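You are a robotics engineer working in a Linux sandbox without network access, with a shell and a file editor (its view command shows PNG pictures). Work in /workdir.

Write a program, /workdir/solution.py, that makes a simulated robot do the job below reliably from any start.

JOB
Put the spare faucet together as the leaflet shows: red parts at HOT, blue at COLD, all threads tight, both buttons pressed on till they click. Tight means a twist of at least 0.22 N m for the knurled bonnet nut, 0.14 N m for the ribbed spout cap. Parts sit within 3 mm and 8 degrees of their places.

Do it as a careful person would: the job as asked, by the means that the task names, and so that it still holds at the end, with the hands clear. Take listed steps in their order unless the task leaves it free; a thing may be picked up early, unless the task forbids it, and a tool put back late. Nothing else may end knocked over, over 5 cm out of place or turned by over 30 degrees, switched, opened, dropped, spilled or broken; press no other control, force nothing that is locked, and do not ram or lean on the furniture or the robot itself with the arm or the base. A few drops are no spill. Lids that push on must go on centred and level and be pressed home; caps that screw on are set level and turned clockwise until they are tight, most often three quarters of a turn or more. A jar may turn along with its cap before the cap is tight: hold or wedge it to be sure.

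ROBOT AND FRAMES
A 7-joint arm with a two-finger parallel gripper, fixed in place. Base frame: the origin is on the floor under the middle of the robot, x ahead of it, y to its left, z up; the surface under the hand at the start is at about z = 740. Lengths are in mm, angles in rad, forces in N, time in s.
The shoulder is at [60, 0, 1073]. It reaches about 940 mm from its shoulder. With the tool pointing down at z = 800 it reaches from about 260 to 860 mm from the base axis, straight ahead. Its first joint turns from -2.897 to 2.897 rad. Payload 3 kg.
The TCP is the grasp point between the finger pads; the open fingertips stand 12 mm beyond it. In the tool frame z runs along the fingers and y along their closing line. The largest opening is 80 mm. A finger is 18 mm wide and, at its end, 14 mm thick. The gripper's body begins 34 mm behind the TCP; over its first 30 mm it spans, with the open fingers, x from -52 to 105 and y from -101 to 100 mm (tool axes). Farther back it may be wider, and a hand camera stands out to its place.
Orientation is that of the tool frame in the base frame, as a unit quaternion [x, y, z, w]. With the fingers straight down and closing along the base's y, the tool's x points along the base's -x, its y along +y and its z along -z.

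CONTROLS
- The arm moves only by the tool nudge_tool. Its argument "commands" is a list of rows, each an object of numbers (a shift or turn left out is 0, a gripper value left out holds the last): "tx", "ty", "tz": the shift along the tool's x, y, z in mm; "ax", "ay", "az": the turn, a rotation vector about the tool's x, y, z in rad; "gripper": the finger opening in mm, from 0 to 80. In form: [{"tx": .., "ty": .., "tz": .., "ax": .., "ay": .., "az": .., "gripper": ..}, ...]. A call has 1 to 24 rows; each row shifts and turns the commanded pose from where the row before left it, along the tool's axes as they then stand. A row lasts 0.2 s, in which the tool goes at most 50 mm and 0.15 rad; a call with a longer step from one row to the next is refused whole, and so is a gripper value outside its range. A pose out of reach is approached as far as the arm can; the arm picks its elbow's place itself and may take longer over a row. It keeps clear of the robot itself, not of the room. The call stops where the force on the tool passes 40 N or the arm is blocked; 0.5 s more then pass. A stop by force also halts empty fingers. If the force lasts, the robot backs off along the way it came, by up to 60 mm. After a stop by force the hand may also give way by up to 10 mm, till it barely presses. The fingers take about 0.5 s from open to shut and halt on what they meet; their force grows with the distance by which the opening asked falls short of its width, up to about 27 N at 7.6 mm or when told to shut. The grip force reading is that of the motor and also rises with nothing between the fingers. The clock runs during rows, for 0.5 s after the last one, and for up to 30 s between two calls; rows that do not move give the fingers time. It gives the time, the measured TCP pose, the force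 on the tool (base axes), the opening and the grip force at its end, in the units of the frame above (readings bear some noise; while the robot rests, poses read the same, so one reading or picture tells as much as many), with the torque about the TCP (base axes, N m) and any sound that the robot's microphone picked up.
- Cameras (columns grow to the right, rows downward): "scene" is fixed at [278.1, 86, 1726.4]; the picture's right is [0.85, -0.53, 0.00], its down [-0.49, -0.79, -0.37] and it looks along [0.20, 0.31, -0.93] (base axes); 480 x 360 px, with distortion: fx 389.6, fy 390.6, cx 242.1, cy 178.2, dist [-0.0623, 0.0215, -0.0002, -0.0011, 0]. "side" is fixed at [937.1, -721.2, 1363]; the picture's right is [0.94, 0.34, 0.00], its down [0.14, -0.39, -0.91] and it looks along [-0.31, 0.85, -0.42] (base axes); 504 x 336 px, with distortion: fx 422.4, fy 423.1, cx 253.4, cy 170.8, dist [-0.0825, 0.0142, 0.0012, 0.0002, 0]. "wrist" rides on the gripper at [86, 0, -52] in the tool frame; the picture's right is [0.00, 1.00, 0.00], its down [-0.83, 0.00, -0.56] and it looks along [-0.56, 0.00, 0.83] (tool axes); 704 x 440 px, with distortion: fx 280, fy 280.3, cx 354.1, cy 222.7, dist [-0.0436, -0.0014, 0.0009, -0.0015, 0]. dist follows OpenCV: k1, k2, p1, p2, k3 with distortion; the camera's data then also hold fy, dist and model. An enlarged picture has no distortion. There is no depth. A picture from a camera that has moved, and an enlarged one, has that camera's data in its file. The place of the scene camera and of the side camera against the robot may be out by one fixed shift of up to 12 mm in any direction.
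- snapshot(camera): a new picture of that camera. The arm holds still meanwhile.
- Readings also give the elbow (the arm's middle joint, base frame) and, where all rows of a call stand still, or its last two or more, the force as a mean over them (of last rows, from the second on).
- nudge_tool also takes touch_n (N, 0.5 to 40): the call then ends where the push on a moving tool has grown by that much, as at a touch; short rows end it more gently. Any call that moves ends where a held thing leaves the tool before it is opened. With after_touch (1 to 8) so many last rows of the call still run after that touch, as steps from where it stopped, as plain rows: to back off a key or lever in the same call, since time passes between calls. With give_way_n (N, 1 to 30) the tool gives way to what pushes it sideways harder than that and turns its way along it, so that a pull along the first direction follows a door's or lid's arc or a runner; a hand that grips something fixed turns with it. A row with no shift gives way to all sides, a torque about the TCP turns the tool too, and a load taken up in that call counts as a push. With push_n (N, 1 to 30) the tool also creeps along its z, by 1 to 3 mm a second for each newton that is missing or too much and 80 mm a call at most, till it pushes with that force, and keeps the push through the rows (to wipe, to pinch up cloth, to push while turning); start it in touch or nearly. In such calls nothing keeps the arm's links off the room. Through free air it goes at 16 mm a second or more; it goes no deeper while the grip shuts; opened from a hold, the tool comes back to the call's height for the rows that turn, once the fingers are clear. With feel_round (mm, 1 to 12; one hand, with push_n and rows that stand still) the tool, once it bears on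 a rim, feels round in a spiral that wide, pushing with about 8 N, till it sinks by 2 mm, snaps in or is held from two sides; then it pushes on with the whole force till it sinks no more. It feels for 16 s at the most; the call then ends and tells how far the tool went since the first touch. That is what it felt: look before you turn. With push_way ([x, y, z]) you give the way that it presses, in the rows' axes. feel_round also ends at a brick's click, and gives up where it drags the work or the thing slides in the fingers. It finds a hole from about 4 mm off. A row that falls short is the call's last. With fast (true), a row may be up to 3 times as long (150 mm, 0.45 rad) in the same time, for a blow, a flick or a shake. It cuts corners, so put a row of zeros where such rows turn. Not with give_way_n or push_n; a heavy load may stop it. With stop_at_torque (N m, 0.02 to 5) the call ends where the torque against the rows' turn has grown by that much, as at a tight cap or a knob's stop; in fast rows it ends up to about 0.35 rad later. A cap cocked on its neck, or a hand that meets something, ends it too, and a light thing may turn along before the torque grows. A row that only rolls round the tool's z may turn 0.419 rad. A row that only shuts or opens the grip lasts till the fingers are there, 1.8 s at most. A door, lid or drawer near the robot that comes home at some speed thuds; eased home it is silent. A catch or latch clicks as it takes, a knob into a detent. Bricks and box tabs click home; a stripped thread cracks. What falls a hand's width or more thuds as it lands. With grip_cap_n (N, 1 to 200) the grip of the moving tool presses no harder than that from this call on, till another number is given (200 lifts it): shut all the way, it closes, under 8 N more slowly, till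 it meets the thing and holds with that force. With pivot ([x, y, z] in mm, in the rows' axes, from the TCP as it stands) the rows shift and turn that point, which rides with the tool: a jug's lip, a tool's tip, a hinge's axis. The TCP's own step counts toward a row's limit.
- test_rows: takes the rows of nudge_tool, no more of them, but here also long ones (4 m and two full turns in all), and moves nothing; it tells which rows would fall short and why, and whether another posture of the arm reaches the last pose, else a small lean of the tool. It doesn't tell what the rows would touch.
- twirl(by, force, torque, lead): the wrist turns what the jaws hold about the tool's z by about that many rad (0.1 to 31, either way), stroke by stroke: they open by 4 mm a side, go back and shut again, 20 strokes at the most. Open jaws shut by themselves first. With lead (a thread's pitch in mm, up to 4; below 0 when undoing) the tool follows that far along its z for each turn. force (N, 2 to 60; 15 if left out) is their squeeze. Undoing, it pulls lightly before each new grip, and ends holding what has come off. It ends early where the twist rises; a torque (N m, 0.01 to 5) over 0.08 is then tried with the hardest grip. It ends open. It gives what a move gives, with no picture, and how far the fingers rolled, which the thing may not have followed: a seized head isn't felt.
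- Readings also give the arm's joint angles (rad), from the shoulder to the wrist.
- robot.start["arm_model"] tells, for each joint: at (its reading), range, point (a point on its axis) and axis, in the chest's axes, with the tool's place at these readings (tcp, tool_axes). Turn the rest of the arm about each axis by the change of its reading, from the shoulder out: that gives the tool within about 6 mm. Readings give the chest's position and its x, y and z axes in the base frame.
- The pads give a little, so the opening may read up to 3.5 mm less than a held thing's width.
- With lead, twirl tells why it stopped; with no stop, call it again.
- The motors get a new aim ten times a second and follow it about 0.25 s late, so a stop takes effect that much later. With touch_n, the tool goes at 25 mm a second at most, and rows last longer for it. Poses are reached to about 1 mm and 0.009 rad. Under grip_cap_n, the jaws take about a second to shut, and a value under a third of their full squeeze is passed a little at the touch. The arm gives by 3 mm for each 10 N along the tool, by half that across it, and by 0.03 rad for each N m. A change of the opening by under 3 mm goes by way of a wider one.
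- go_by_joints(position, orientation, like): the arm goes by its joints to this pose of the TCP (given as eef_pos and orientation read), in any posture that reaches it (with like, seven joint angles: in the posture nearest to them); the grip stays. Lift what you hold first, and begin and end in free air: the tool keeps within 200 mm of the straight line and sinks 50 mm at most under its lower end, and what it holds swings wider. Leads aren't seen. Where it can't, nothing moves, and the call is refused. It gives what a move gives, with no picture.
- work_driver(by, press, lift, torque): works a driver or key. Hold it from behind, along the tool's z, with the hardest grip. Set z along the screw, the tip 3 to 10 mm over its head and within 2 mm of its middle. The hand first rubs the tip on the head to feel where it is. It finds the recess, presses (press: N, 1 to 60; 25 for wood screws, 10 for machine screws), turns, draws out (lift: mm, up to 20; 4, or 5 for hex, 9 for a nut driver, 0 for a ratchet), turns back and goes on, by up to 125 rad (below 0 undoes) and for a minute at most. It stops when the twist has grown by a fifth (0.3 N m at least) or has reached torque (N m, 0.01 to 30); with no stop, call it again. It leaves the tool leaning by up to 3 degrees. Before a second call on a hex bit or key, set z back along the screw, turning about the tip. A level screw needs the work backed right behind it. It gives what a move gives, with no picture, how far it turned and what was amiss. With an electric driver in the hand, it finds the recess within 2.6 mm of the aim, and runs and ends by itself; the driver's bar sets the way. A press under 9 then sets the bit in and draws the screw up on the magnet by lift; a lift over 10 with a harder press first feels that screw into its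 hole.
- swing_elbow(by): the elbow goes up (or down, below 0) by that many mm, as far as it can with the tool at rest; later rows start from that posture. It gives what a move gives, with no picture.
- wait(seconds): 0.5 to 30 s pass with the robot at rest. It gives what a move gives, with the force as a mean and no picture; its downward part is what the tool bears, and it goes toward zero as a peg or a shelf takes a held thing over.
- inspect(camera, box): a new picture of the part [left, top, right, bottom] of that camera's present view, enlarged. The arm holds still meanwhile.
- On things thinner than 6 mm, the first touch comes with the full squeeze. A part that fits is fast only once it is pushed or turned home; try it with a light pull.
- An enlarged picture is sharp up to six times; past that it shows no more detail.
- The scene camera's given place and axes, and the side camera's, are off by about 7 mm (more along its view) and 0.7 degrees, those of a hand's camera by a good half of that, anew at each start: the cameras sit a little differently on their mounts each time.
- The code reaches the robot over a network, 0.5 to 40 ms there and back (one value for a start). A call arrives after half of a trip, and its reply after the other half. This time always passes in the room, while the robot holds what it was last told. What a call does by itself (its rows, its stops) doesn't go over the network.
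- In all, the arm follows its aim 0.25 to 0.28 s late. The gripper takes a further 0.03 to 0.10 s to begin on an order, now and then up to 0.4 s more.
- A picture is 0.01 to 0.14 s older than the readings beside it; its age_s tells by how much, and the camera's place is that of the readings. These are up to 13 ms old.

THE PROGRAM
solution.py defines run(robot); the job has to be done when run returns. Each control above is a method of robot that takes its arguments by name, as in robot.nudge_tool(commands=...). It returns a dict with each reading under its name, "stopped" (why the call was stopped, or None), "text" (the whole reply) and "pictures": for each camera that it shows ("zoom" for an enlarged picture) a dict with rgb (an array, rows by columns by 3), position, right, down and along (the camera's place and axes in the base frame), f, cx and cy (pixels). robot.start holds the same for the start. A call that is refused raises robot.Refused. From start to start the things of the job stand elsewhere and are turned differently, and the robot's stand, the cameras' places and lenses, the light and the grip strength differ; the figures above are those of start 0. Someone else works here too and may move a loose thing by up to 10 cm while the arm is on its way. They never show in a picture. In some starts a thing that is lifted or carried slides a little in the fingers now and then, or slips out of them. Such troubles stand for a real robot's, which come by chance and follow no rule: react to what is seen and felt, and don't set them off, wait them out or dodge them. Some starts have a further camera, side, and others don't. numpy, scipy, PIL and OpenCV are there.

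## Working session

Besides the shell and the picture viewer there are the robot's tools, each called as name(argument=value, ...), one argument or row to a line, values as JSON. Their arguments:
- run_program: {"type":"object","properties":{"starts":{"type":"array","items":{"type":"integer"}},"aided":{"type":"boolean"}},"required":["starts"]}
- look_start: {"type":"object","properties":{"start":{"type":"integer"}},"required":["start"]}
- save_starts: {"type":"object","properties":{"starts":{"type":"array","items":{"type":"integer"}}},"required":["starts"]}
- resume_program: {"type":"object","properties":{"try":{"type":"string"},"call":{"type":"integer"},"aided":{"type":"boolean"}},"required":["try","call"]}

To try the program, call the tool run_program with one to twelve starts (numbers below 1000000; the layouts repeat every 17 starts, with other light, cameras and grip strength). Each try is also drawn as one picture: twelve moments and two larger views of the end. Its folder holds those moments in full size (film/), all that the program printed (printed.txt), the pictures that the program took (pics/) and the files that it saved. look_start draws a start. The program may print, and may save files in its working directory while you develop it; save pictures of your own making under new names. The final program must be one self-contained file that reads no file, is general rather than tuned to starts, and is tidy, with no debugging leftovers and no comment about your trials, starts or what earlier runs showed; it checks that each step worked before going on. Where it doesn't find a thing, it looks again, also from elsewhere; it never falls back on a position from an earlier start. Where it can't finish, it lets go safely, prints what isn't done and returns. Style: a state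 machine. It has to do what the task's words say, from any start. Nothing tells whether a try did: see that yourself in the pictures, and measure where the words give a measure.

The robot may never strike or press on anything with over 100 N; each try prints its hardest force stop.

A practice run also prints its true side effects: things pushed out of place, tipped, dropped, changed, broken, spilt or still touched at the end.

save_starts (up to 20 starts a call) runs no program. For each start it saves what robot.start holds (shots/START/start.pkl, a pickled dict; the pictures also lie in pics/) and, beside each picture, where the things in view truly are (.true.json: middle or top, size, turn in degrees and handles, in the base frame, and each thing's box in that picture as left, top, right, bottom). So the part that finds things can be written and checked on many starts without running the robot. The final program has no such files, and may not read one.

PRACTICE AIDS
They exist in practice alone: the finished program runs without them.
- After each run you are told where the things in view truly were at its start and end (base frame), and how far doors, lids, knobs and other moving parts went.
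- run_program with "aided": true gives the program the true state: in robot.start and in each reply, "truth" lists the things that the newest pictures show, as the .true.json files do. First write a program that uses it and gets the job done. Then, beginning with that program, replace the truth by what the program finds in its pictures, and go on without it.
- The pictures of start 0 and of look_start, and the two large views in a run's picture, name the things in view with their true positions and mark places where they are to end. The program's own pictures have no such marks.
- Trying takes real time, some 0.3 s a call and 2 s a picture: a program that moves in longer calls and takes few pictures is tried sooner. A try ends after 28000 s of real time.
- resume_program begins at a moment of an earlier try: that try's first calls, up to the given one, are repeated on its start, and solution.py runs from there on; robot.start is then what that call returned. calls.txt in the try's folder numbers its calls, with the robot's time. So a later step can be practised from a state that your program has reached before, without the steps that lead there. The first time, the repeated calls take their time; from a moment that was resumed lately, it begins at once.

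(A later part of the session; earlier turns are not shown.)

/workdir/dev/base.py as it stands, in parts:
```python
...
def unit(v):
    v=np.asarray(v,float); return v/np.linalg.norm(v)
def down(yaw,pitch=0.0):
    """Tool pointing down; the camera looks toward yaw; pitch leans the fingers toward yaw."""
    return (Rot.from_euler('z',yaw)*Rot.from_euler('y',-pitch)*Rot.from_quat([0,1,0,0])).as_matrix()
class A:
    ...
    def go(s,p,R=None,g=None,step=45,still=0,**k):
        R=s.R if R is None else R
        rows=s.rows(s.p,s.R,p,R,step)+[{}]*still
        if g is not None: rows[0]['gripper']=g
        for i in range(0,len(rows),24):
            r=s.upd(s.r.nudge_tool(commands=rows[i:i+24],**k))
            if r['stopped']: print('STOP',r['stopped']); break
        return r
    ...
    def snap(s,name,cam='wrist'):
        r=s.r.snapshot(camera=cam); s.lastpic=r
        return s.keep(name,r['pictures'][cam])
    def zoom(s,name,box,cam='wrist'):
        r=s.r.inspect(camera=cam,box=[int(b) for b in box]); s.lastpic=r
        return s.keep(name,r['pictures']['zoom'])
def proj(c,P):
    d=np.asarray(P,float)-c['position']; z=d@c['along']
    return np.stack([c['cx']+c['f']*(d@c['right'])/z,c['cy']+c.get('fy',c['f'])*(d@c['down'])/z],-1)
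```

run_program(
  starts=[0],
  aided=true,
)

```text
start 0: the program ran to its end; ended at 2 s after 6 calls; force stops 0; side effects: none; picture: runs/003_start0/film.png
truly, at the start (base frame, mm): rubber seat middle [662.0, 538.0, 745.0], turned 119.0 degrees; red cartridge middle [667.0, 271.0, 763.0], turned -68.0 degrees; chrome bell middle [486.0, 314.0, 757.0], turned 82.0 degrees; acrylic knob middle [682.0, 363.0, 751.0], turned 72.0 degrees; rubber seat middle [404.0, 124.0, 745.0], turned -82.0 degrees; blue cartridge middle [569.0, 501.0, 763.0], turned -129.0 degrees; chrome bell middle [683.0, 105.0, 757.0], turned -69.0 degrees; acrylic knob middle [528.0, -3.0, 751.0], turned 104.0 degrees; brass diverter middle [622.0, 71.0, 755.0], turned -9.0 degrees; nylon ring middle [386.0, 450.0, 744.0], turned 7.0 degrees; swing spout middle [453.0, 225.0, 761.0], turned -79.0 degrees; knurled bonnet nut middle [487.0, 489.0, 747.0], turned 132.0 degrees; red button middle [473.0, 381.0, 747.0], turned 127.0 degrees; knurled bonnet nut middle [541.0, 73.0, 747.0], turned 3.0 degrees; blue button middle [393.0, 74.0, 747.0], turned -173.0 degrees; ribbed spout cap middle [416.0, 520.0, 751.0], turned 48.0 degrees
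truly, at the end (base frame, mm): rubber seat middle [662.0, 538.0, 745.0], turned 119.0 degrees; red cartridge middle [667.0, 271.0, 763.0], turned -68.0 degrees; chrome bell middle [486.0, 314.0, 757.0], turned 82.0 degrees; acrylic knob middle [682.0, 363.0, 751.0], turned 72.0 degrees; rubber seat middle [404.0, 124.0, 745.0], turned -82.0 degrees; blue cartridge middle [569.0, 501.0, 763.0], turned -129.0 degrees; chrome bell middle [683.0, 105.0, 757.0], turned -69.0 degrees; acrylic knob middle [528.0, -3.0, 751.0], turned 104.0 degrees; brass diverter middle [622.0, 71.0, 755.0], turned -9.0 degrees; nylon ring middle [386.0, 450.0, 744.0], turned 7.0 degrees; swing spout middle [453.0, 225.0, 761.0], turned -79.0 degrees; knurled bonnet nut middle [487.0, 489.0, 747.0], turned 132.0 degrees; knurled bonnet nut middle [541.0, 73.0, 747.0], turned 3.0 degrees; blue button middle [393.0, 74.0, 747.0], turned -173.0 degrees; ribbed spout cap middle [416.0, 520.0, 751.0], turned 48.0 degrees; spare faucet leaflet middle [869.0, 279.0, 873.0], turned -103.0 degrees
p: 79.8
grip_force: 0.0
joint angles: [0.733, 0.223, -0.171, 2.056, -0.194, 0.614, 0.665]
elbow: [181.2, 89.5, 1360.9]
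joints allow a turn about the tool's z of: [2.094, -4.363]
chest position: [-0.0, 0.2, 1072.9]
chest axes: [[1.0, -0.0001, 0.0001], [0.0001, 1.0, 0.0], [-0.0001, 0.0, 1.0]] ['stopped', 'text', 'time', 'eef_pos', 'orientation', 'force', 'moment', 'finger_gap', 'grip_force', 'joint angles', 'elbow', "joints allow a turn about the tool's z of", 'chest position', 'chest axes', 'truth', 'pictures'] [] 0.8154964447021484
taken 0.6998894214630127
1.43 times; it has an f, cx and cy of its own {'position': array([ 502.2,  324.3, 1022.7]), 'right': array([-0.05  ,  0.9987, -0.0035]), 'down': array([0.6243, 0.0339, 0.7804]), 'along': array([ 0.7795,  0.0368, -0.6252]), 'f': 400.6, 'cx': 357.3, 'cy': 179.8, 'age_s': 0.043, 'tcp': array([600.5, 328.5, 999.3]), 'R': array([[-0.95439137, -0.04999845,  0.29434208],
       [-0.04880758,  0.9987432 ,  0.01139516],
       [-0.29454189, -0.00349068, -0.95563219]])} (442, 704, 3) 0.550739049911499
1.52 times; it has an f, cx and cy of its own {'position': array([ 278.1,   86. , 1726.4]), 'right': array([ 0.8481, -0.5298,  0.    ]), 'down': array([-0.4921, -0.7877, -0.3707]), 'along': array([ 0.1964,  0.3144, -0.9287]), 'f': 591.2, 'cx': 96.6, 'cy': 262.5, 'age_s': 0.022, 'tcp': array([600.5, 328.5, 999.3]), 'R': array([[-0.95439137, -0.04999845,  0.29434208],
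       [-0.04880758,  0.9987432 ,  0.01139516],
       [-0.29454189, -0.00349068, -0.95563219]])} (358, 480, 3)
0.85 times; it has an f, cx and cy of its own {'position': array([ 502.1,  324.3, 1022.5]), 'right': array([-0.0497,  0.9987, -0.0036]), 'down': array([0.624 , 0.0338, 0.7807]), 'along': array([ 0.7798,  0.0365, -0.6249]), 'f': 238.6, 'cx': 350.1, 'cy': 225.3, 'age_s': 0.023, 'tcp': array([600.5, 328.5, 999.3]), 'R': array([[-0.95439137, -0.04999845,  0.29434208],
       [-0.04880758,  0.9987432 ,  0.01139516],
       [-0.29454189, -0.00349068, -0.95563219]])} (442, 704, 3)
11.05 times; it has an f, cx and cy of its own {'position': array([ 502. ,  324.4, 1022.5]), 'right': array([-0.0497,  0.9987, -0.0035]), 'down': array([0.6238, 0.0338, 0.7809]), 'along': array([ 0.78  ,  0.0366, -0.6247]), 'f': 3093.9, 'cx': 618.2, 'cy': 250.9, 'age_s': 0.03, 'tcp': array([600.5, 328.5, 999.3]), 'R': array([[-0.95439137, -0.04999845,  0.29434208],
       [-0.04880758,  0.9987432 ,  0.01139516],
       [-0.29454189, -0.00349068, -0.95563219]])} (442, 704, 3)
```

```bash
cd /workdir; find runs -type f | head -40; cat runs/003_start0/calls.txt; cut -c1-300 runs/003_start0/printed.txt | head -20
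```

```text
runs/003_start0/full.png
runs/003_start0/film/01_0s.png
runs/003_start0/film/03_0s.png
runs/003_start0/film/07_2s.png
runs/003_start0/film/06_2s.png
runs/003_start0/film/09_2s.png
runs/003_start0/film/02_0s.png
runs/003_start0/film/00_0s.png
runs/003_start0/film/04_0s.png
runs/003_start0/film/05_0s.png
runs/003_start0/film/10_2s.png
runs/003_start0/film/11_2s.png
runs/003_start0/film/08_2s.png
runs/003_start0/calls.txt
runs/003_start0/leaf.png
runs/003_start0/scenez.pkl
runs/003_start0/solution.py
runs/003_start0/leafz.pkl
runs/003_start0/full.pkl
runs/003_start0/leafz.png
runs/003_start0/small.png
runs/003_start0/printed.txt
runs/003_start0/small.pkl
runs/003_start0/scenez.png
runs/003_start0/pics/004_zoom.png
runs/003_start0/pics/000_scene.png
runs/003_start0/pics/003_zoom.json
runs/003_start0/pics/005_zoom.png
runs/003_start0/pics/000_wrist.json
runs/003_start0/pics/000_scene.json
runs/003_start0/pics/000_wrist.png
runs/003_start0/pics/002_wrist.png
runs/003_start0/pics/002_wrist.json
runs/003_start0/pics/006_zoom.json
runs/003_start0/pics/006_zoom.png
runs/003_start0/pics/004_zoom.json
runs/003_start0/pics/000_side.json
runs/003_start0/pics/003_zoom.png
runs/003_start0/pics/005_zoom.json
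runs/003_start0/pics/000_side.png
1 2.1 s nudge_tool
2 2.2 s snapshot
3 2.2 s inspect
4 2.3 s inspect
5 2.3 s inspect
6 2.3 s inspect
[{'name': 'rubber seat', 'centre': [662.0, 538.0, 745.0], 'size': [17.0, 17.0, 10.0], 'yaw': 119.0, 'tilt': 0, 'foot_top_z': [740.0, 750.0]}, {'name': 'red cartridge', 'centre': [667.0, 271.0, 763.0], 'size': [25.0, 25.0, 47.0], 'yaw': -68.0, 'tilt': 0, 'foot_top_z': [740.0, 787.0]}, {'name': 'chrom
time: 2.1
eef_pos: [600.5, 328.5, 999.3]
orientation: [-0.025, 0.989, 0.002, 0.149]
force: [-0.3, 0.4, 0.5]
moment: [-0.02, 0.0, -0.01]
finger_gap: 79.8
grip_force: 0.0
joint angles: [0.733, 0.223, -0.171, 2.056, -0.194, 0.614, 0.665]
elbow: [181.2, 89.5, 1360.9]
joints allow a turn about the tool's z of: [2.094, -4.363]
chest position: [-0.0, 0.2, 1072.9]
chest axes: [[1.0, -0.0001, 0.0001], [0.0001, 1.0, 0.0], [-0.0001, 0.0, 1.0]] ['stopped', 'text', 'time', 'eef_pos', 'orientation', 'force', 'moment', 'finger_gap', 'grip_force', 'joint angles', 'elbow', "joints allow a turn about the tool's z of", 'chest position', 'chest axes', 'truth', 'pictures'
taken 0.6998894214630127
1.43 times; it has an f, cx and cy of its own {'position': array([ 502.2,  324.3, 1022.7]), 'right': array([-0.05  ,  0.9987, -0.0035]), 'down': array([0.6243, 0.0339, 0.7804]), 'along': array([ 0.7795,  0.0368, -0.6252]), 'f': 400.6, 'cx': 357.3, 'cy': 179.8, 'age_s': 0.043, 'tcp': array([600.5, 32
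       [-0.04880758,  0.9987432 ,  0.01139516],
       [-0.29454189, -0.00349068, -0.95563219]])} (442, 704, 3) 0.550739049911499
1.52 times; it has an f, cx and cy of its own {'position': array([ 278.1,   86. , 1726.4]), 'right': array([ 0.8481, -0.5298,  0.    ]), 'down': array([-0.4921, -0.7877, -0.3707]), 'along': array([ 0.1964,  0.3144, -0.9287]), 'f': 591.2, 'cx': 96.6, 'cy': 262.5, 'age_s': 0.022, 'tcp': array([600.5, 
       [-0.04880758,  0.9987432 ,  0.01139516],
       [-0.29454189, -0.00349068, -0.95563219]])} (358, 480, 3)
```

View /workdir/runs/003_start0/leaf.png

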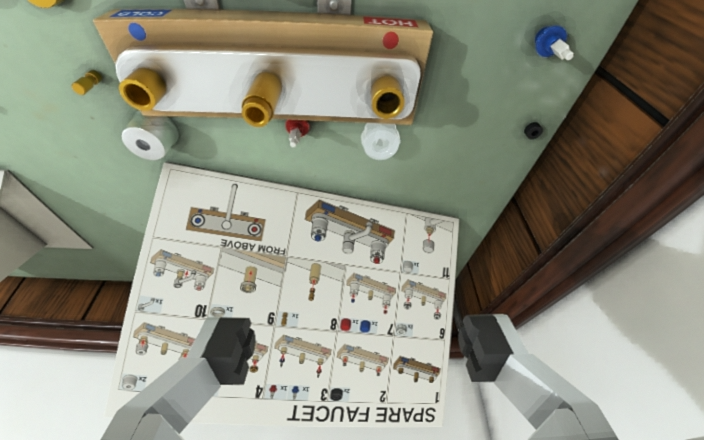

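View /workdir/runs/003_start0/film.png

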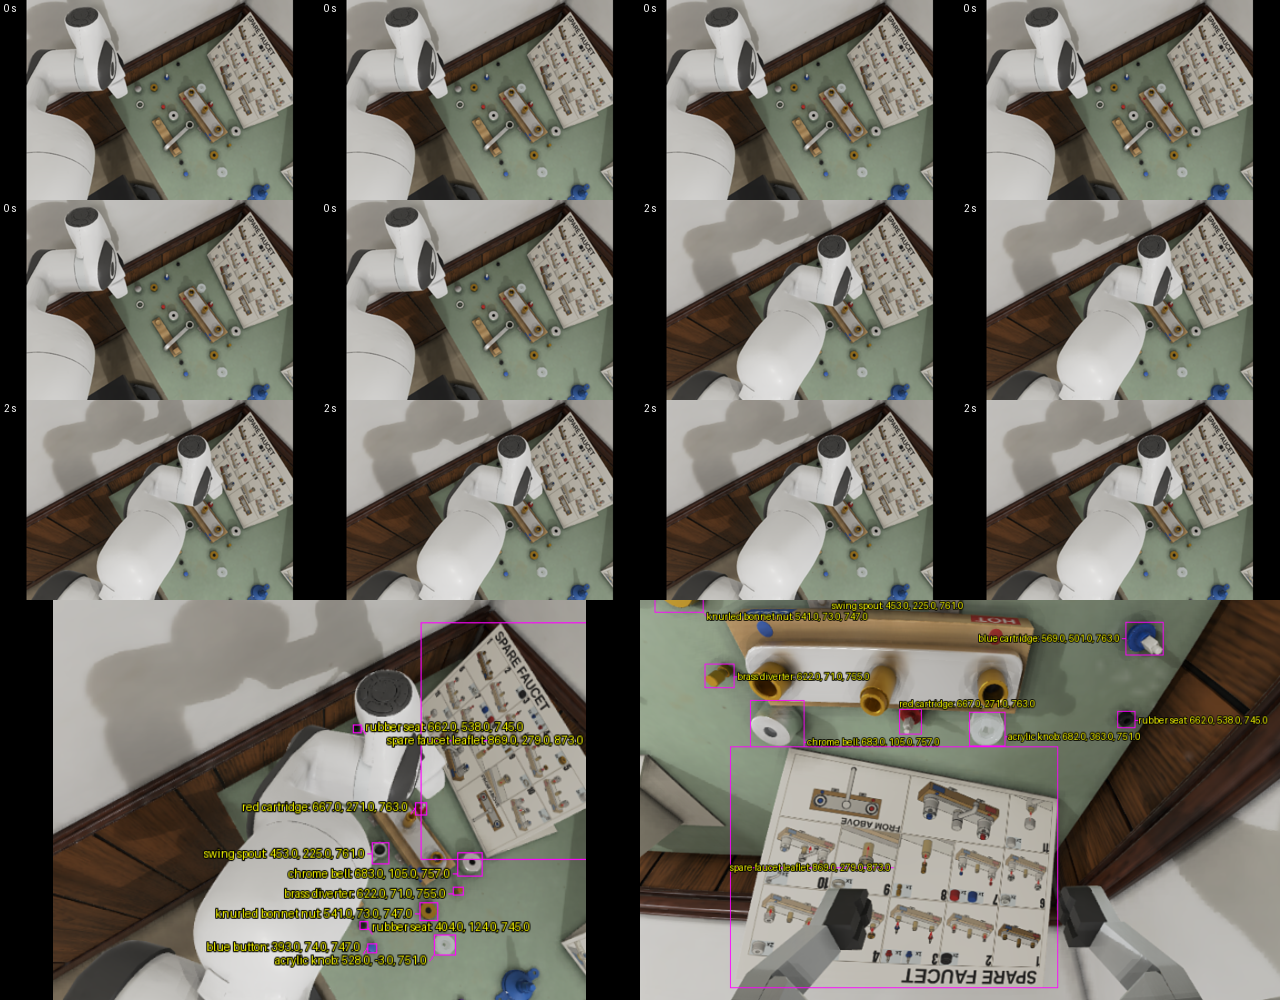

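```bash
cd /workdir; cat > dev/e1.py <<'E'
def run(robot):
    a=A(robot)
    T=robot.start['truth']
    a.go([680,310,1090],down(-0.22,0.55),still=3)
    p=a.snap('leaf')
    c=np.array([869,279,873.])
    u=proj(p,c); print(u)
    for i,dx in enumerate((-110,0,110)):
        for j,dy in enumerate((-95,0,85)):
            a.zoom(f'lz{i}{j}',[u[0]+dx-75,max(0,u[1]+dy-52),u[0]+dx+75,u[1]+dy+52])
    a.go([500,250,950],down(0,0))
    done=set()
    for t in T:
        if t['name'] in done or 'leaflet' in t['name']: continue
        c=np.array(t['centre'])
        if c[0]>650: continue
        done.add(t['name'])
        nm=t['name'].replace(' ','_')
        a.go([c[0]+20,c[1],880],down(0,0),still=3)
        p=a.snap(nm); u=proj(p,c); h=max(t['size'])*0.75*280/200+10
        a.zoom(nm+'_z',[u[0]-h*1.6,u[1]-h,u[0]+h*1.6,u[1]+h])
    a.go([610,250,930],down(0,0),still=3); a.snap('body')
    a.go([316,462,1080],down(0,0))
    a.zoom('s1',[150,160,310,280],'side')
    a.zoom('s2',[220,175,300,250],'side')
    a.zoom('s3',[165,180,250,235],'side')
E
cat dev/base.py dev/e1.py > solution.py
```

```text
(no output)
```

run_program(
  starts=[0],
  aided=true,
)

```text
start 0: the program crashed; ended at 23 s after 33 calls; force stops 1, the hardest at 40 N; side effects: none; picture: runs/004_start0/film.png
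truly, at the start (base frame, mm): rubber seat middle [662.0, 538.0, 745.0], turned 119.0 degrees; red cartridge middle [667.0, 271.0, 763.0], turned -68.0 degrees; chrome bell middle [486.0, 314.0, 757.0], turned 82.0 degrees; acrylic knob middle [682.0, 363.0, 751.0], turned 72.0 degrees; rubber seat middle [404.0, 124.0, 745.0], turned -82.0 degrees; blue cartridge middle [569.0, 501.0, 763.0], turned -129.0 degrees; chrome bell middle [683.0, 105.0, 757.0], turned -69.0 degrees; acrylic knob middle [528.0, -3.0, 751.0], turned 104.0 degrees; brass diverter middle [622.0, 71.0, 755.0], turned -9.0 degrees; nylon ring middle [386.0, 450.0, 744.0], turned 7.0 degrees; swing spout middle [453.0, 225.0, 761.0], turned -79.0 degrees; knurled bonnet nut middle [487.0, 489.0, 747.0], turned 132.0 degrees; red button middle [473.0, 381.0, 747.0], turned 127.0 degrees; knurled bonnet nut middle [541.0, 73.0, 747.0], turned 3.0 degrees; blue button middle [393.0, 74.0, 747.0], turned -173.0 degrees; ribbed spout cap middle [416.0, 520.0, 751.0], turned 48.0 degrees
truly, at the end (base frame, mm): rubber seat middle [662.0, 538.0, 745.0], turned 119.0 degrees; red cartridge middle [667.0, 271.0, 763.0], turned -68.0 degrees; chrome bell middle [486.0, 314.0, 757.0], turned 82.0 degrees; acrylic knob middle [682.0, 363.0, 751.0], turned 72.0 degrees; rubber seat middle [404.0, 124.0, 745.0], turned -82.0 degrees; blue cartridge middle [569.0, 501.0, 763.0], turned -129.0 degrees; chrome bell middle [683.0, 105.0, 757.0], turned -69.0 degrees; acrylic knob middle [528.0, -3.0, 751.0], turned 104.0 degrees; brass diverter middle [622.0, 71.0, 755.0], turned -9.0 degrees; nylon ring middle [386.0, 450.0, 744.0], turned 7.0 degrees; swing spout middle [453.0, 225.0, 761.0], turned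 -79.0 degrees; knurled bonnet nut middle [487.0, 489.0, 747.0], turned 132.0 degrees; red button middle [473.0, 381.0, 747.0], turned 127.0 degrees; knurled bonnet nut middle [541.0, 73.0, 747.0], turned 3.0 degrees; blue button middle [393.0, 74.0, 747.0], turned -173.0 degrees; ribbed spout cap middle [416.0, 520.0, 751.0], turned 48.0 degrees
[364.10870161 162.65181823]
STOP stopped in row 12: the force on the tool passed its limit at 40 N (the readings are from after the stop); the commanded pose is now the measured one
Traceback (most recent call last):
  File "solution.py", line 69, in run
    a.zoom(nm+'_z',[u[0]-h*1.6,u[1]-h,u[0]+h*1.6,u[1]+h])
    ~~~~~~^^^^^^^^^^^^^^^^^^^^^^^^^^^^^^^^^^^^^^^^^^^^^^^
  File "solution.py", line 44, in zoom
    r=s.r.inspect(camera=cam,box=[int(b) for b in box]); s.lastpic=r
Refused: -38 is not a number from 0 to 440
```

View /workdir/runs/004_start0/film.png

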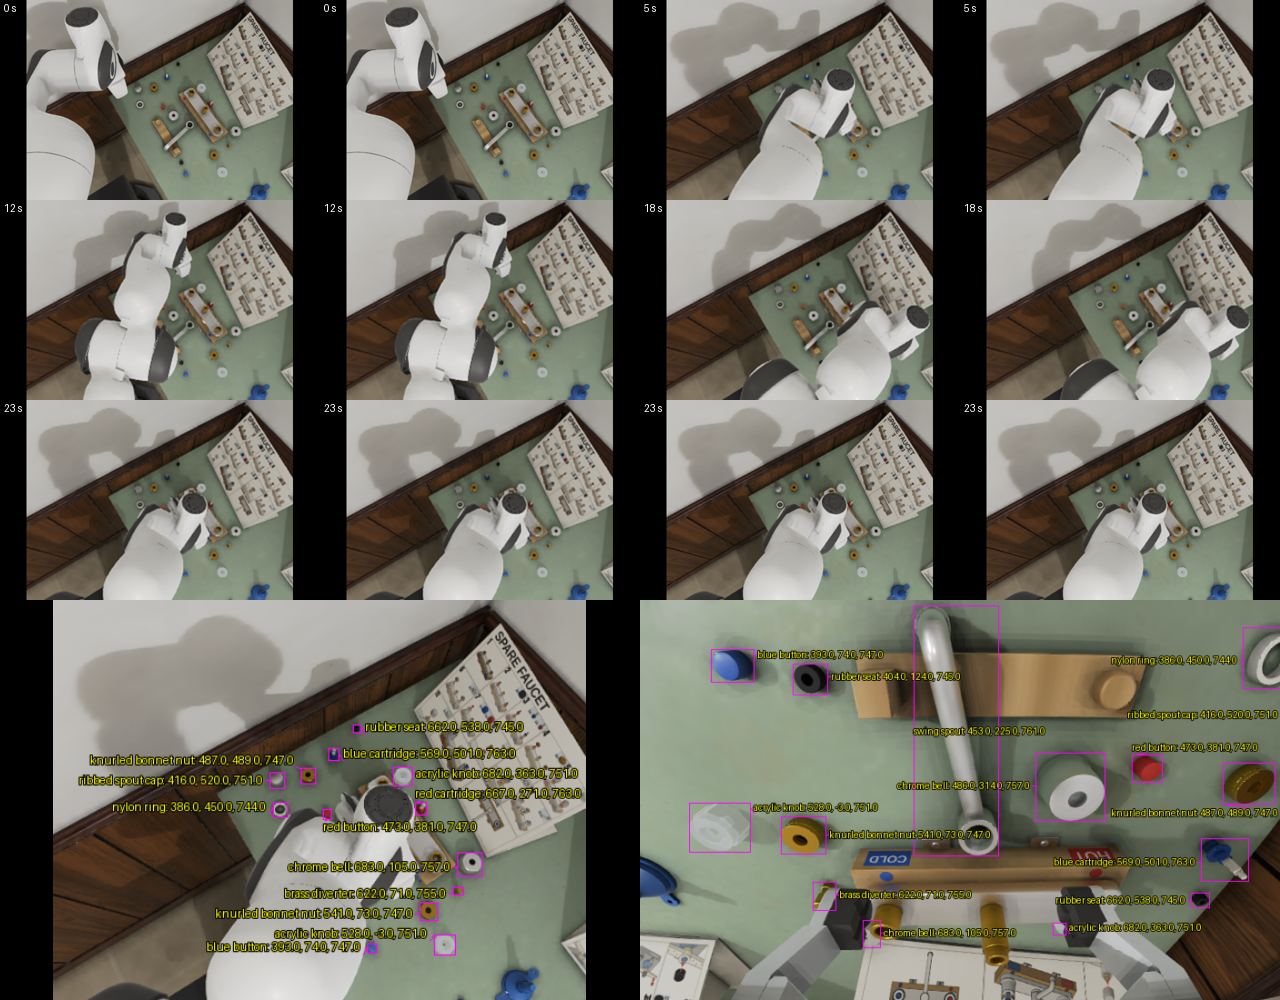

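```bash
cd /workdir; ls runs/004_start0/*.png; cat > dev/mont.py <<'E'
import sys,cv2,numpy as np
def mont(out,files,cols,scale=1.0,rot=False,label=True):
    ims=[]
    for f in files:
        im=cv2.imread(f) if isinstance(f,str) else f
        if rot: im=cv2.rotate(im,cv2.ROTATE_180)
        if scale!=1: im=cv2.resize(im,None,fx=scale,fy=scale,interpolation=cv2.INTER_AREA if scale<1 else cv2.INTER_CUBIC)
        if label and isinstance(f,str): cv2.putText(im,f.split('/')[-1][:-4],(3,14),0,0.5,(0,255,255),1)
        ims.append(im)
    H=max(i.shape[0] for i in ims); W=max(i.shape[1] for i in ims)
    rows=-(-len(ims)//cols); M=np.zeros((rows*H,cols*W,3),np.uint8)
    for k,im in enumerate(ims): M[k//cols*H:k//cols*H+im.shape[0],k%cols*W:k%cols*W+im.shape[1]]=im
    cv2.imwrite(out,M)
if __name__=='__main__':
    mont(sys.argv[1],sys.argv[5:],int(sys.argv[2]),float(sys.argv[3]),sys.argv[4]=='1')
E
cd runs/004_start0; python3 ../../dev/mont.py ../../view/a.png 3 0.9 1 lz22.png lz12.png lz02.png lz21.png lz11.png lz01.png lz20.png lz10.png lz00.png
```

```text
runs/004_start0/acrylic_knob.png
runs/004_start0/acrylic_knob_z.png
runs/004_start0/blue_cartridge.png
runs/004_start0/blue_cartridge_z.png
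runs/004_start0/brass_diverter.png
runs/004_start0/brass_diverter_z.png
runs/004_start0/chrome_bell.png
runs/004_start0/chrome_bell_z.png
runs/004_start0/film.png
runs/004_start0/leaf.png
runs/004_start0/lz00.png
runs/004_start0/lz01.png
runs/004_start0/lz02.png
runs/004_start0/lz10.png
runs/004_start0/lz11.png
runs/004_start0/lz12.png
runs/004_start0/lz20.png
runs/004_start0/lz21.png
runs/004_start0/lz22.png
runs/004_start0/nylon_ring.png
runs/004_start0/nylon_ring_z.png
runs/004_start0/rubber_seat.png
runs/004_start0/rubber_seat_z.png
runs/004_start0/swing_spout.png
```

View /workdir/view/a.png

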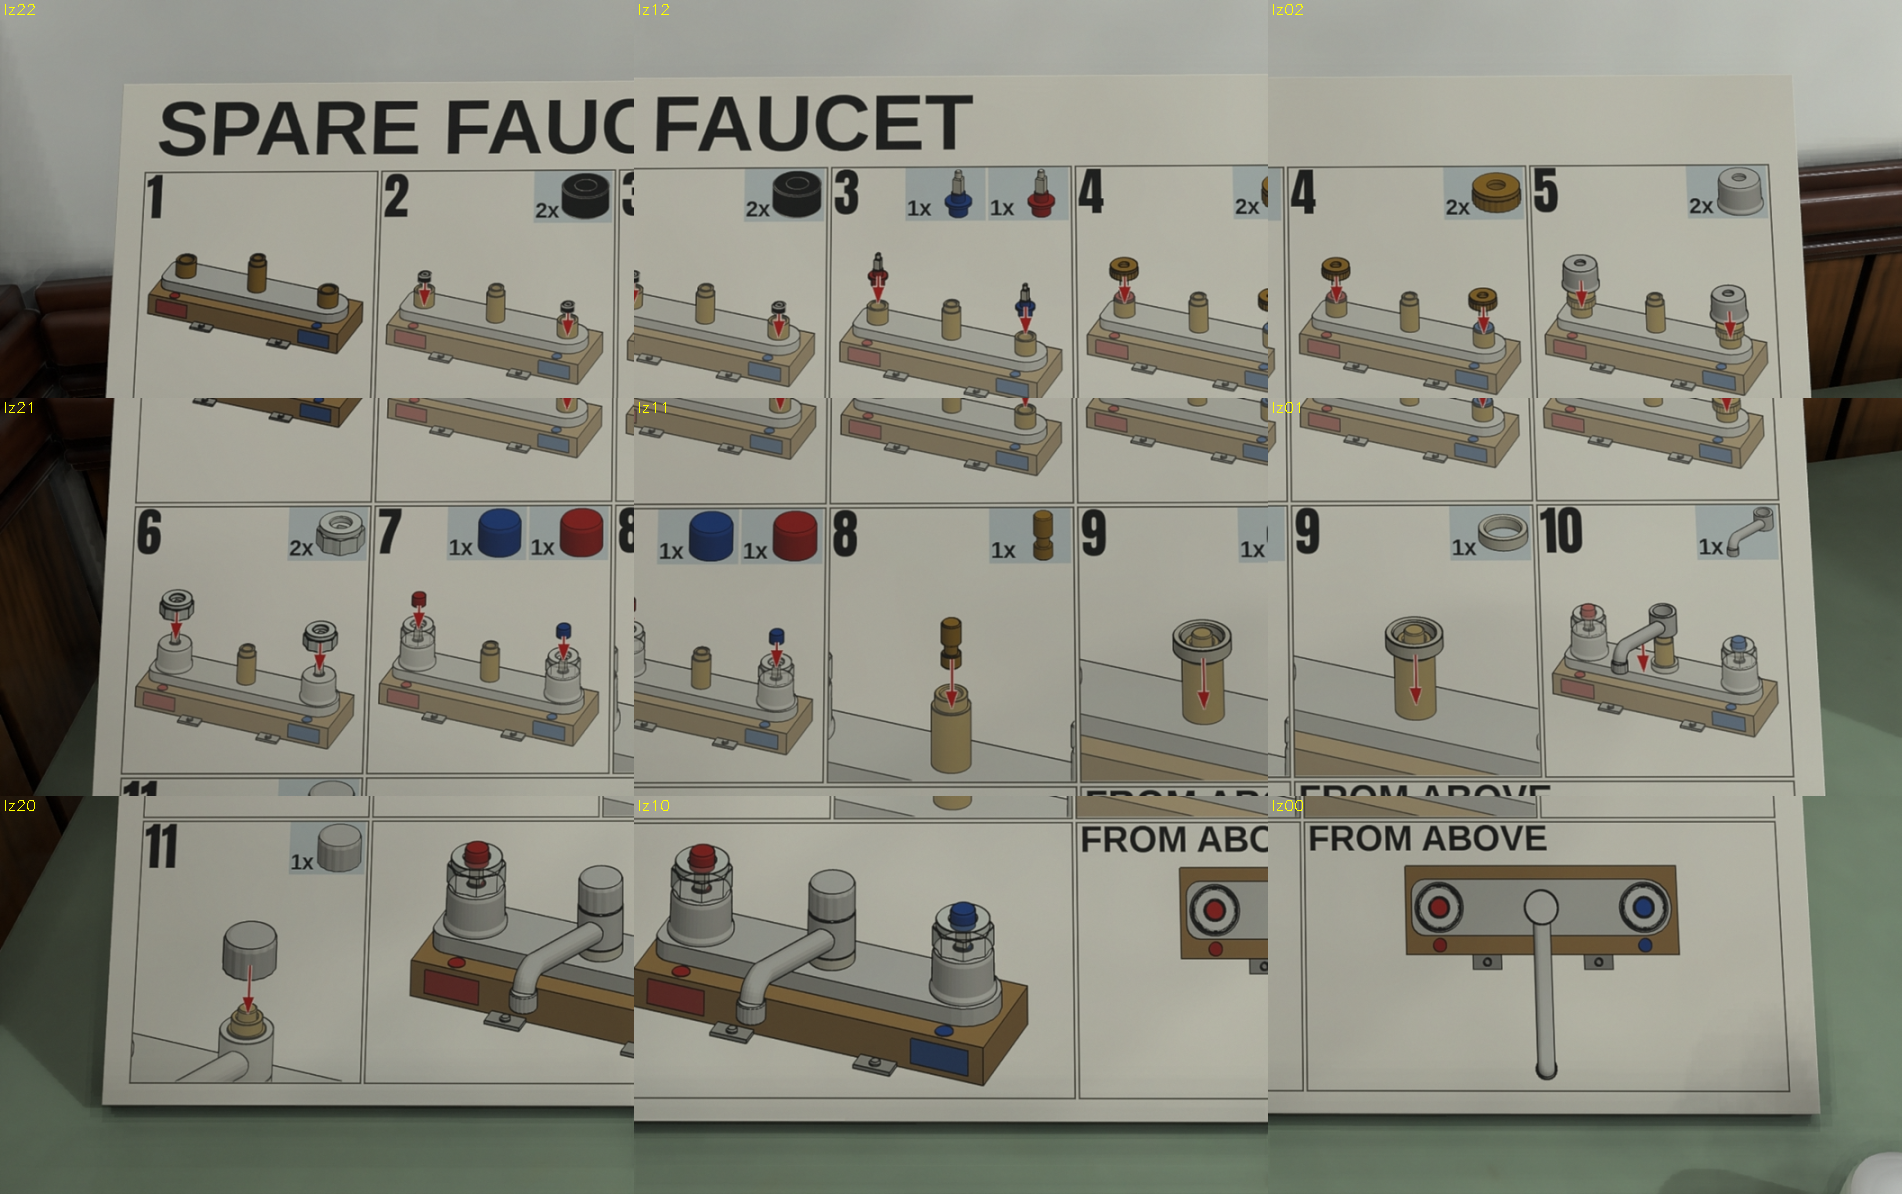

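```bash
cd /workdir/runs/004_start0; cat calls.txt | tr '\n' ';'; python3 -c "
import pickle,glob
for f in sorted(glob.glob('*_z.pkl')): p=pickle.load(open(f,'rb')); print(f,p['tcp'],p['f'])
"; python3 ../../dev/mont.py ../../view/a.png 3 0.9 1 *_z.png
```

```text
1 3.0 s nudge_tool;2 3.0 s snapshot;3 3.0 s inspect;4 3.1 s inspect;5 3.1 s inspect;6 3.2 s inspect;7 3.2 s inspect;8 3.3 s inspect;9 3.4 s inspect;10 3.4 s inspect;11 3.5 s inspect;12 5.2 s nudge_tool;13 7.0 s nudge_tool;14 7.0 s snapshot;15 7.0 s inspect;16 9.2 s nudge_tool;17 9.2 s snapshot;18 9.3 s inspect;19 12.1 s nudge_tool;20 12.1 s snapshot;21 12.2 s inspect;22 15.7 s nudge_tool;23 15.7 s snapshot;24 15.8 s inspect;25 17.6 s nudge_tool;26 17.6 s snapshot;27 17.6 s inspect;28 20.8 s nudge_tool;29 20.8 s snapshot;30 20.9 s inspect;31 23.2 s nudge_tool;32 23.2 s snapshot;acrylic_knob_z.pkl [547.2  -2.2 879.9] 1076.0
blue_cartridge_z.pkl [588.4 495.5 878.7] 1022.2
brass_diverter_z.pkl [643.3  71.8 880.4] 1466.0
chrome_bell_z.pkl [507.6 315.9 878.1] 999.9
nylon_ring_z.pkl [406.  447.7 881.7] 1320.6
rubber_seat_z.pkl [423.1 124.  881. ] 2179.4
```

View /workdir/view/a.png

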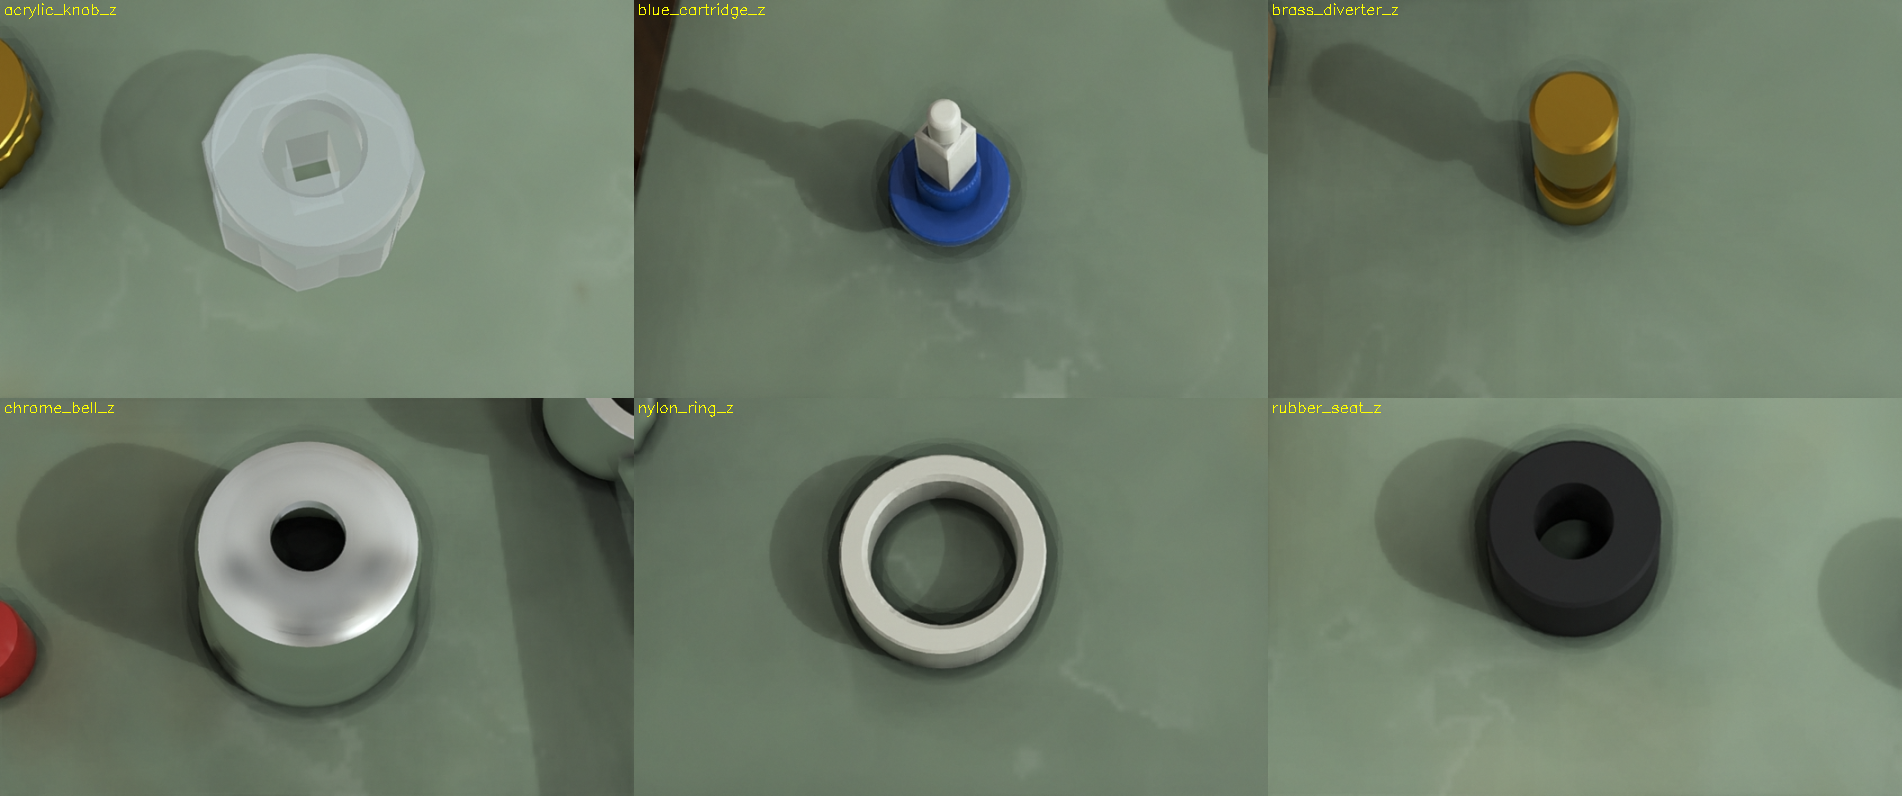

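```bash
cd /workdir; cat >> dev/base.py <<'E'
def wristcam(a):
    R=a.R
    return dict(position=a.p+R@[86,0,-52],right=R@[0,1,0],down=R@unit([-0.829,0,-0.559]),along=R@unit([-0.559,0,0.829]),f=280,cx=352,cy=220)
def zoom_at(a,name,P,rad,cam='wrist'):
    c=wristcam(a) if cam=='wrist' else a.r.start['pictures'][cam]
    W,H=(704,440) if cam=='wrist' else c['rgb'].shape[1::-1]
    u=proj(c,P); h=rad*c['f']/((np.asarray(P)-c['position'])@c['along']); w=h*W/H
    return a.zoom(name,[max(0,u[0]-w),max(0,u[1]-h),min(W,u[0]+w),min(H,u[1]+h)],cam)
E
cat > dev/e1.py <<'E'
def run(robot):
    a=A(robot)
    B=np.array([606,240,800.])
    a.go([500,250,1050],down(0,0),still=2); a.snap('hi0')
    for k,yaw in enumerate((-1.2,0,1.3,2.3,3.2)):
        d=np.array([np.cos(yaw),np.sin(yaw),0])
        a.go([560,230,1080],down(yaw,0),still=3); a.snap(f'hi{k+1}')
        a.go(B+[0,0,130]-d*20,down(yaw,0),still=3); a.snap(f'b{k}')
        for j,P in enumerate(([606,140,805],[606,240,820],[606,342,805])):
            try: zoom_at(a,f'b{k}_{j}',P,45)
            except robot.Refused as e: print(e)
        zoom_at(a,f'hand{k}',a.p+[0,0,70],130,'side')
    a.go([450,-100,900],down(1.92,0),still=3)
    zoom_at(a,f'hand5',a.p+[0,0,60],110,'side')
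    a.go([750,-200,950],down(0.35,0.0),still=3)
    zoom_at(a,f'hand6',a.p+[0,0,60],110,'side')
    zoom_at(a,f'sideb',B,110,'side')
    zoom_at(a,f'sides',[453,225,761],90,'side')
    for k,yaw in enumerate((-1.3,0.2,1.75,3.2)):
        d=np.array([np.cos(yaw),np.sin(yaw),0]); S=np.array([453,225,761.])
        a.go(S+[0,0,150]-d*40,down(yaw,0),still=3); zoom_at(a,f'sp{k}',S,80)
    for nm,c in (('nut',[541,73,747]),('but',[393,74,747]),('cap',[416,520,751])):
        a.go(np.array(c)+[0,-50,120],down(1.57,0),still=3); zoom_at(a,nm,c,30)
    a.go([450,350,1000],down(1.4,0.5),still=3); a.snap('wall0')
    a.go([450,350,900],down(1.4,0.5),still=3); a.snap('wall1')
    a.go([450,250,1100],down(1.4,0.4),still=3); a.snap('wall2')
E
cat dev/base.py dev/e1.py > solution.py
```

```text
(no output)
```

run_program(
  starts=[0],
  aided=true,
)

```text
start 0: the program ran to its end; ended at 64 s after 68 calls; force stops 0; side effects: none; picture: runs/005_start0/film.png
truly, at the start (base frame, mm): rubber seat middle [662.0, 538.0, 745.0], turned 119.0 degrees; red cartridge middle [667.0, 271.0, 763.0], turned -68.0 degrees; chrome bell middle [486.0, 314.0, 757.0], turned 82.0 degrees; acrylic knob middle [682.0, 363.0, 751.0], turned 72.0 degrees; rubber seat middle [404.0, 124.0, 745.0], turned -82.0 degrees; blue cartridge middle [569.0, 501.0, 763.0], turned -129.0 degrees; chrome bell middle [683.0, 105.0, 757.0], turned -69.0 degrees; acrylic knob middle [528.0, -3.0, 751.0], turned 104.0 degrees; brass diverter middle [622.0, 71.0, 755.0], turned -9.0 degrees; nylon ring middle [386.0, 450.0, 744.0], turned 7.0 degrees; swing spout middle [453.0, 225.0, 761.0], turned -79.0 degrees; knurled bonnet nut middle [487.0, 489.0, 747.0], turned 132.0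 degrees; red button middle [473.0, 381.0, 747.0], turned 127.0 degrees; knurled bonnet nut middle [541.0, 73.0, 747.0], turned 3.0 degrees; blue button middle [393.0, 74.0, 747.0], turned -173.0 degrees; ribbed spout cap middle [416.0, 520.0, 751.0], turned 48.0 degrees
truly, at the end (base frame, mm): rubber seat middle [662.0, 538.0, 745.0], turned 119.0 degrees; red cartridge middle [667.0, 271.0, 763.0], turned -68.0 degrees; chrome bell middle [486.0, 314.0, 757.0], turned 82.0 degrees; acrylic knob middle [682.0, 363.0, 751.0], turned 72.0 degrees; rubber seat middle [404.0, 124.0, 745.0], turned -82.0 degrees; blue cartridge middle [569.0, 501.0, 763.0], turned -129.0 degrees; chrome bell middle [683.0, 105.0, 757.0], turned -69.0 degrees; acrylic knob middle [528.0, -3.0, 751.0], turned 104.0 degrees; brass diverter middle [622.0, 71.0, 755.0], turned -9.0 degrees; nylon ring middle [386.0, 450.0, 744.0], turned 7.0 degrees; swing spout middle [453.0, 225.0, 761.0], turned -79.0 degrees; knurled bonnet nut middle [487.0, 489.0, 747.0], turned 132.0 degrees; red button middle [473.0, 381.0, 747.0], turned 127.0 degrees; knurled bonnet nut middle [541.0, 73.0, 747.0], turned 3.0 degrees; blue button middle [393.0, 74.0, 747.0], turned -173.0 degrees; ribbed spout cap middle [416.0, 520.0, 751.0], turned 48.0 degrees
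```

```bash
cd /workdir/runs/005_start0; python3 ../../dev/mont.py ../../view/a.png 3 1 0 hand0.png hand1.png hand2.png hand5.png hand6.png hand4.png sideb.png sides.png; python3 ../../dev/mont.py ../../view/b.png 3 0.8 1 sp?.png nut.png but.png cap.png b1_0.png b1_1.png b1.png wall0.png wall2.png
```

```text
(no output)
```

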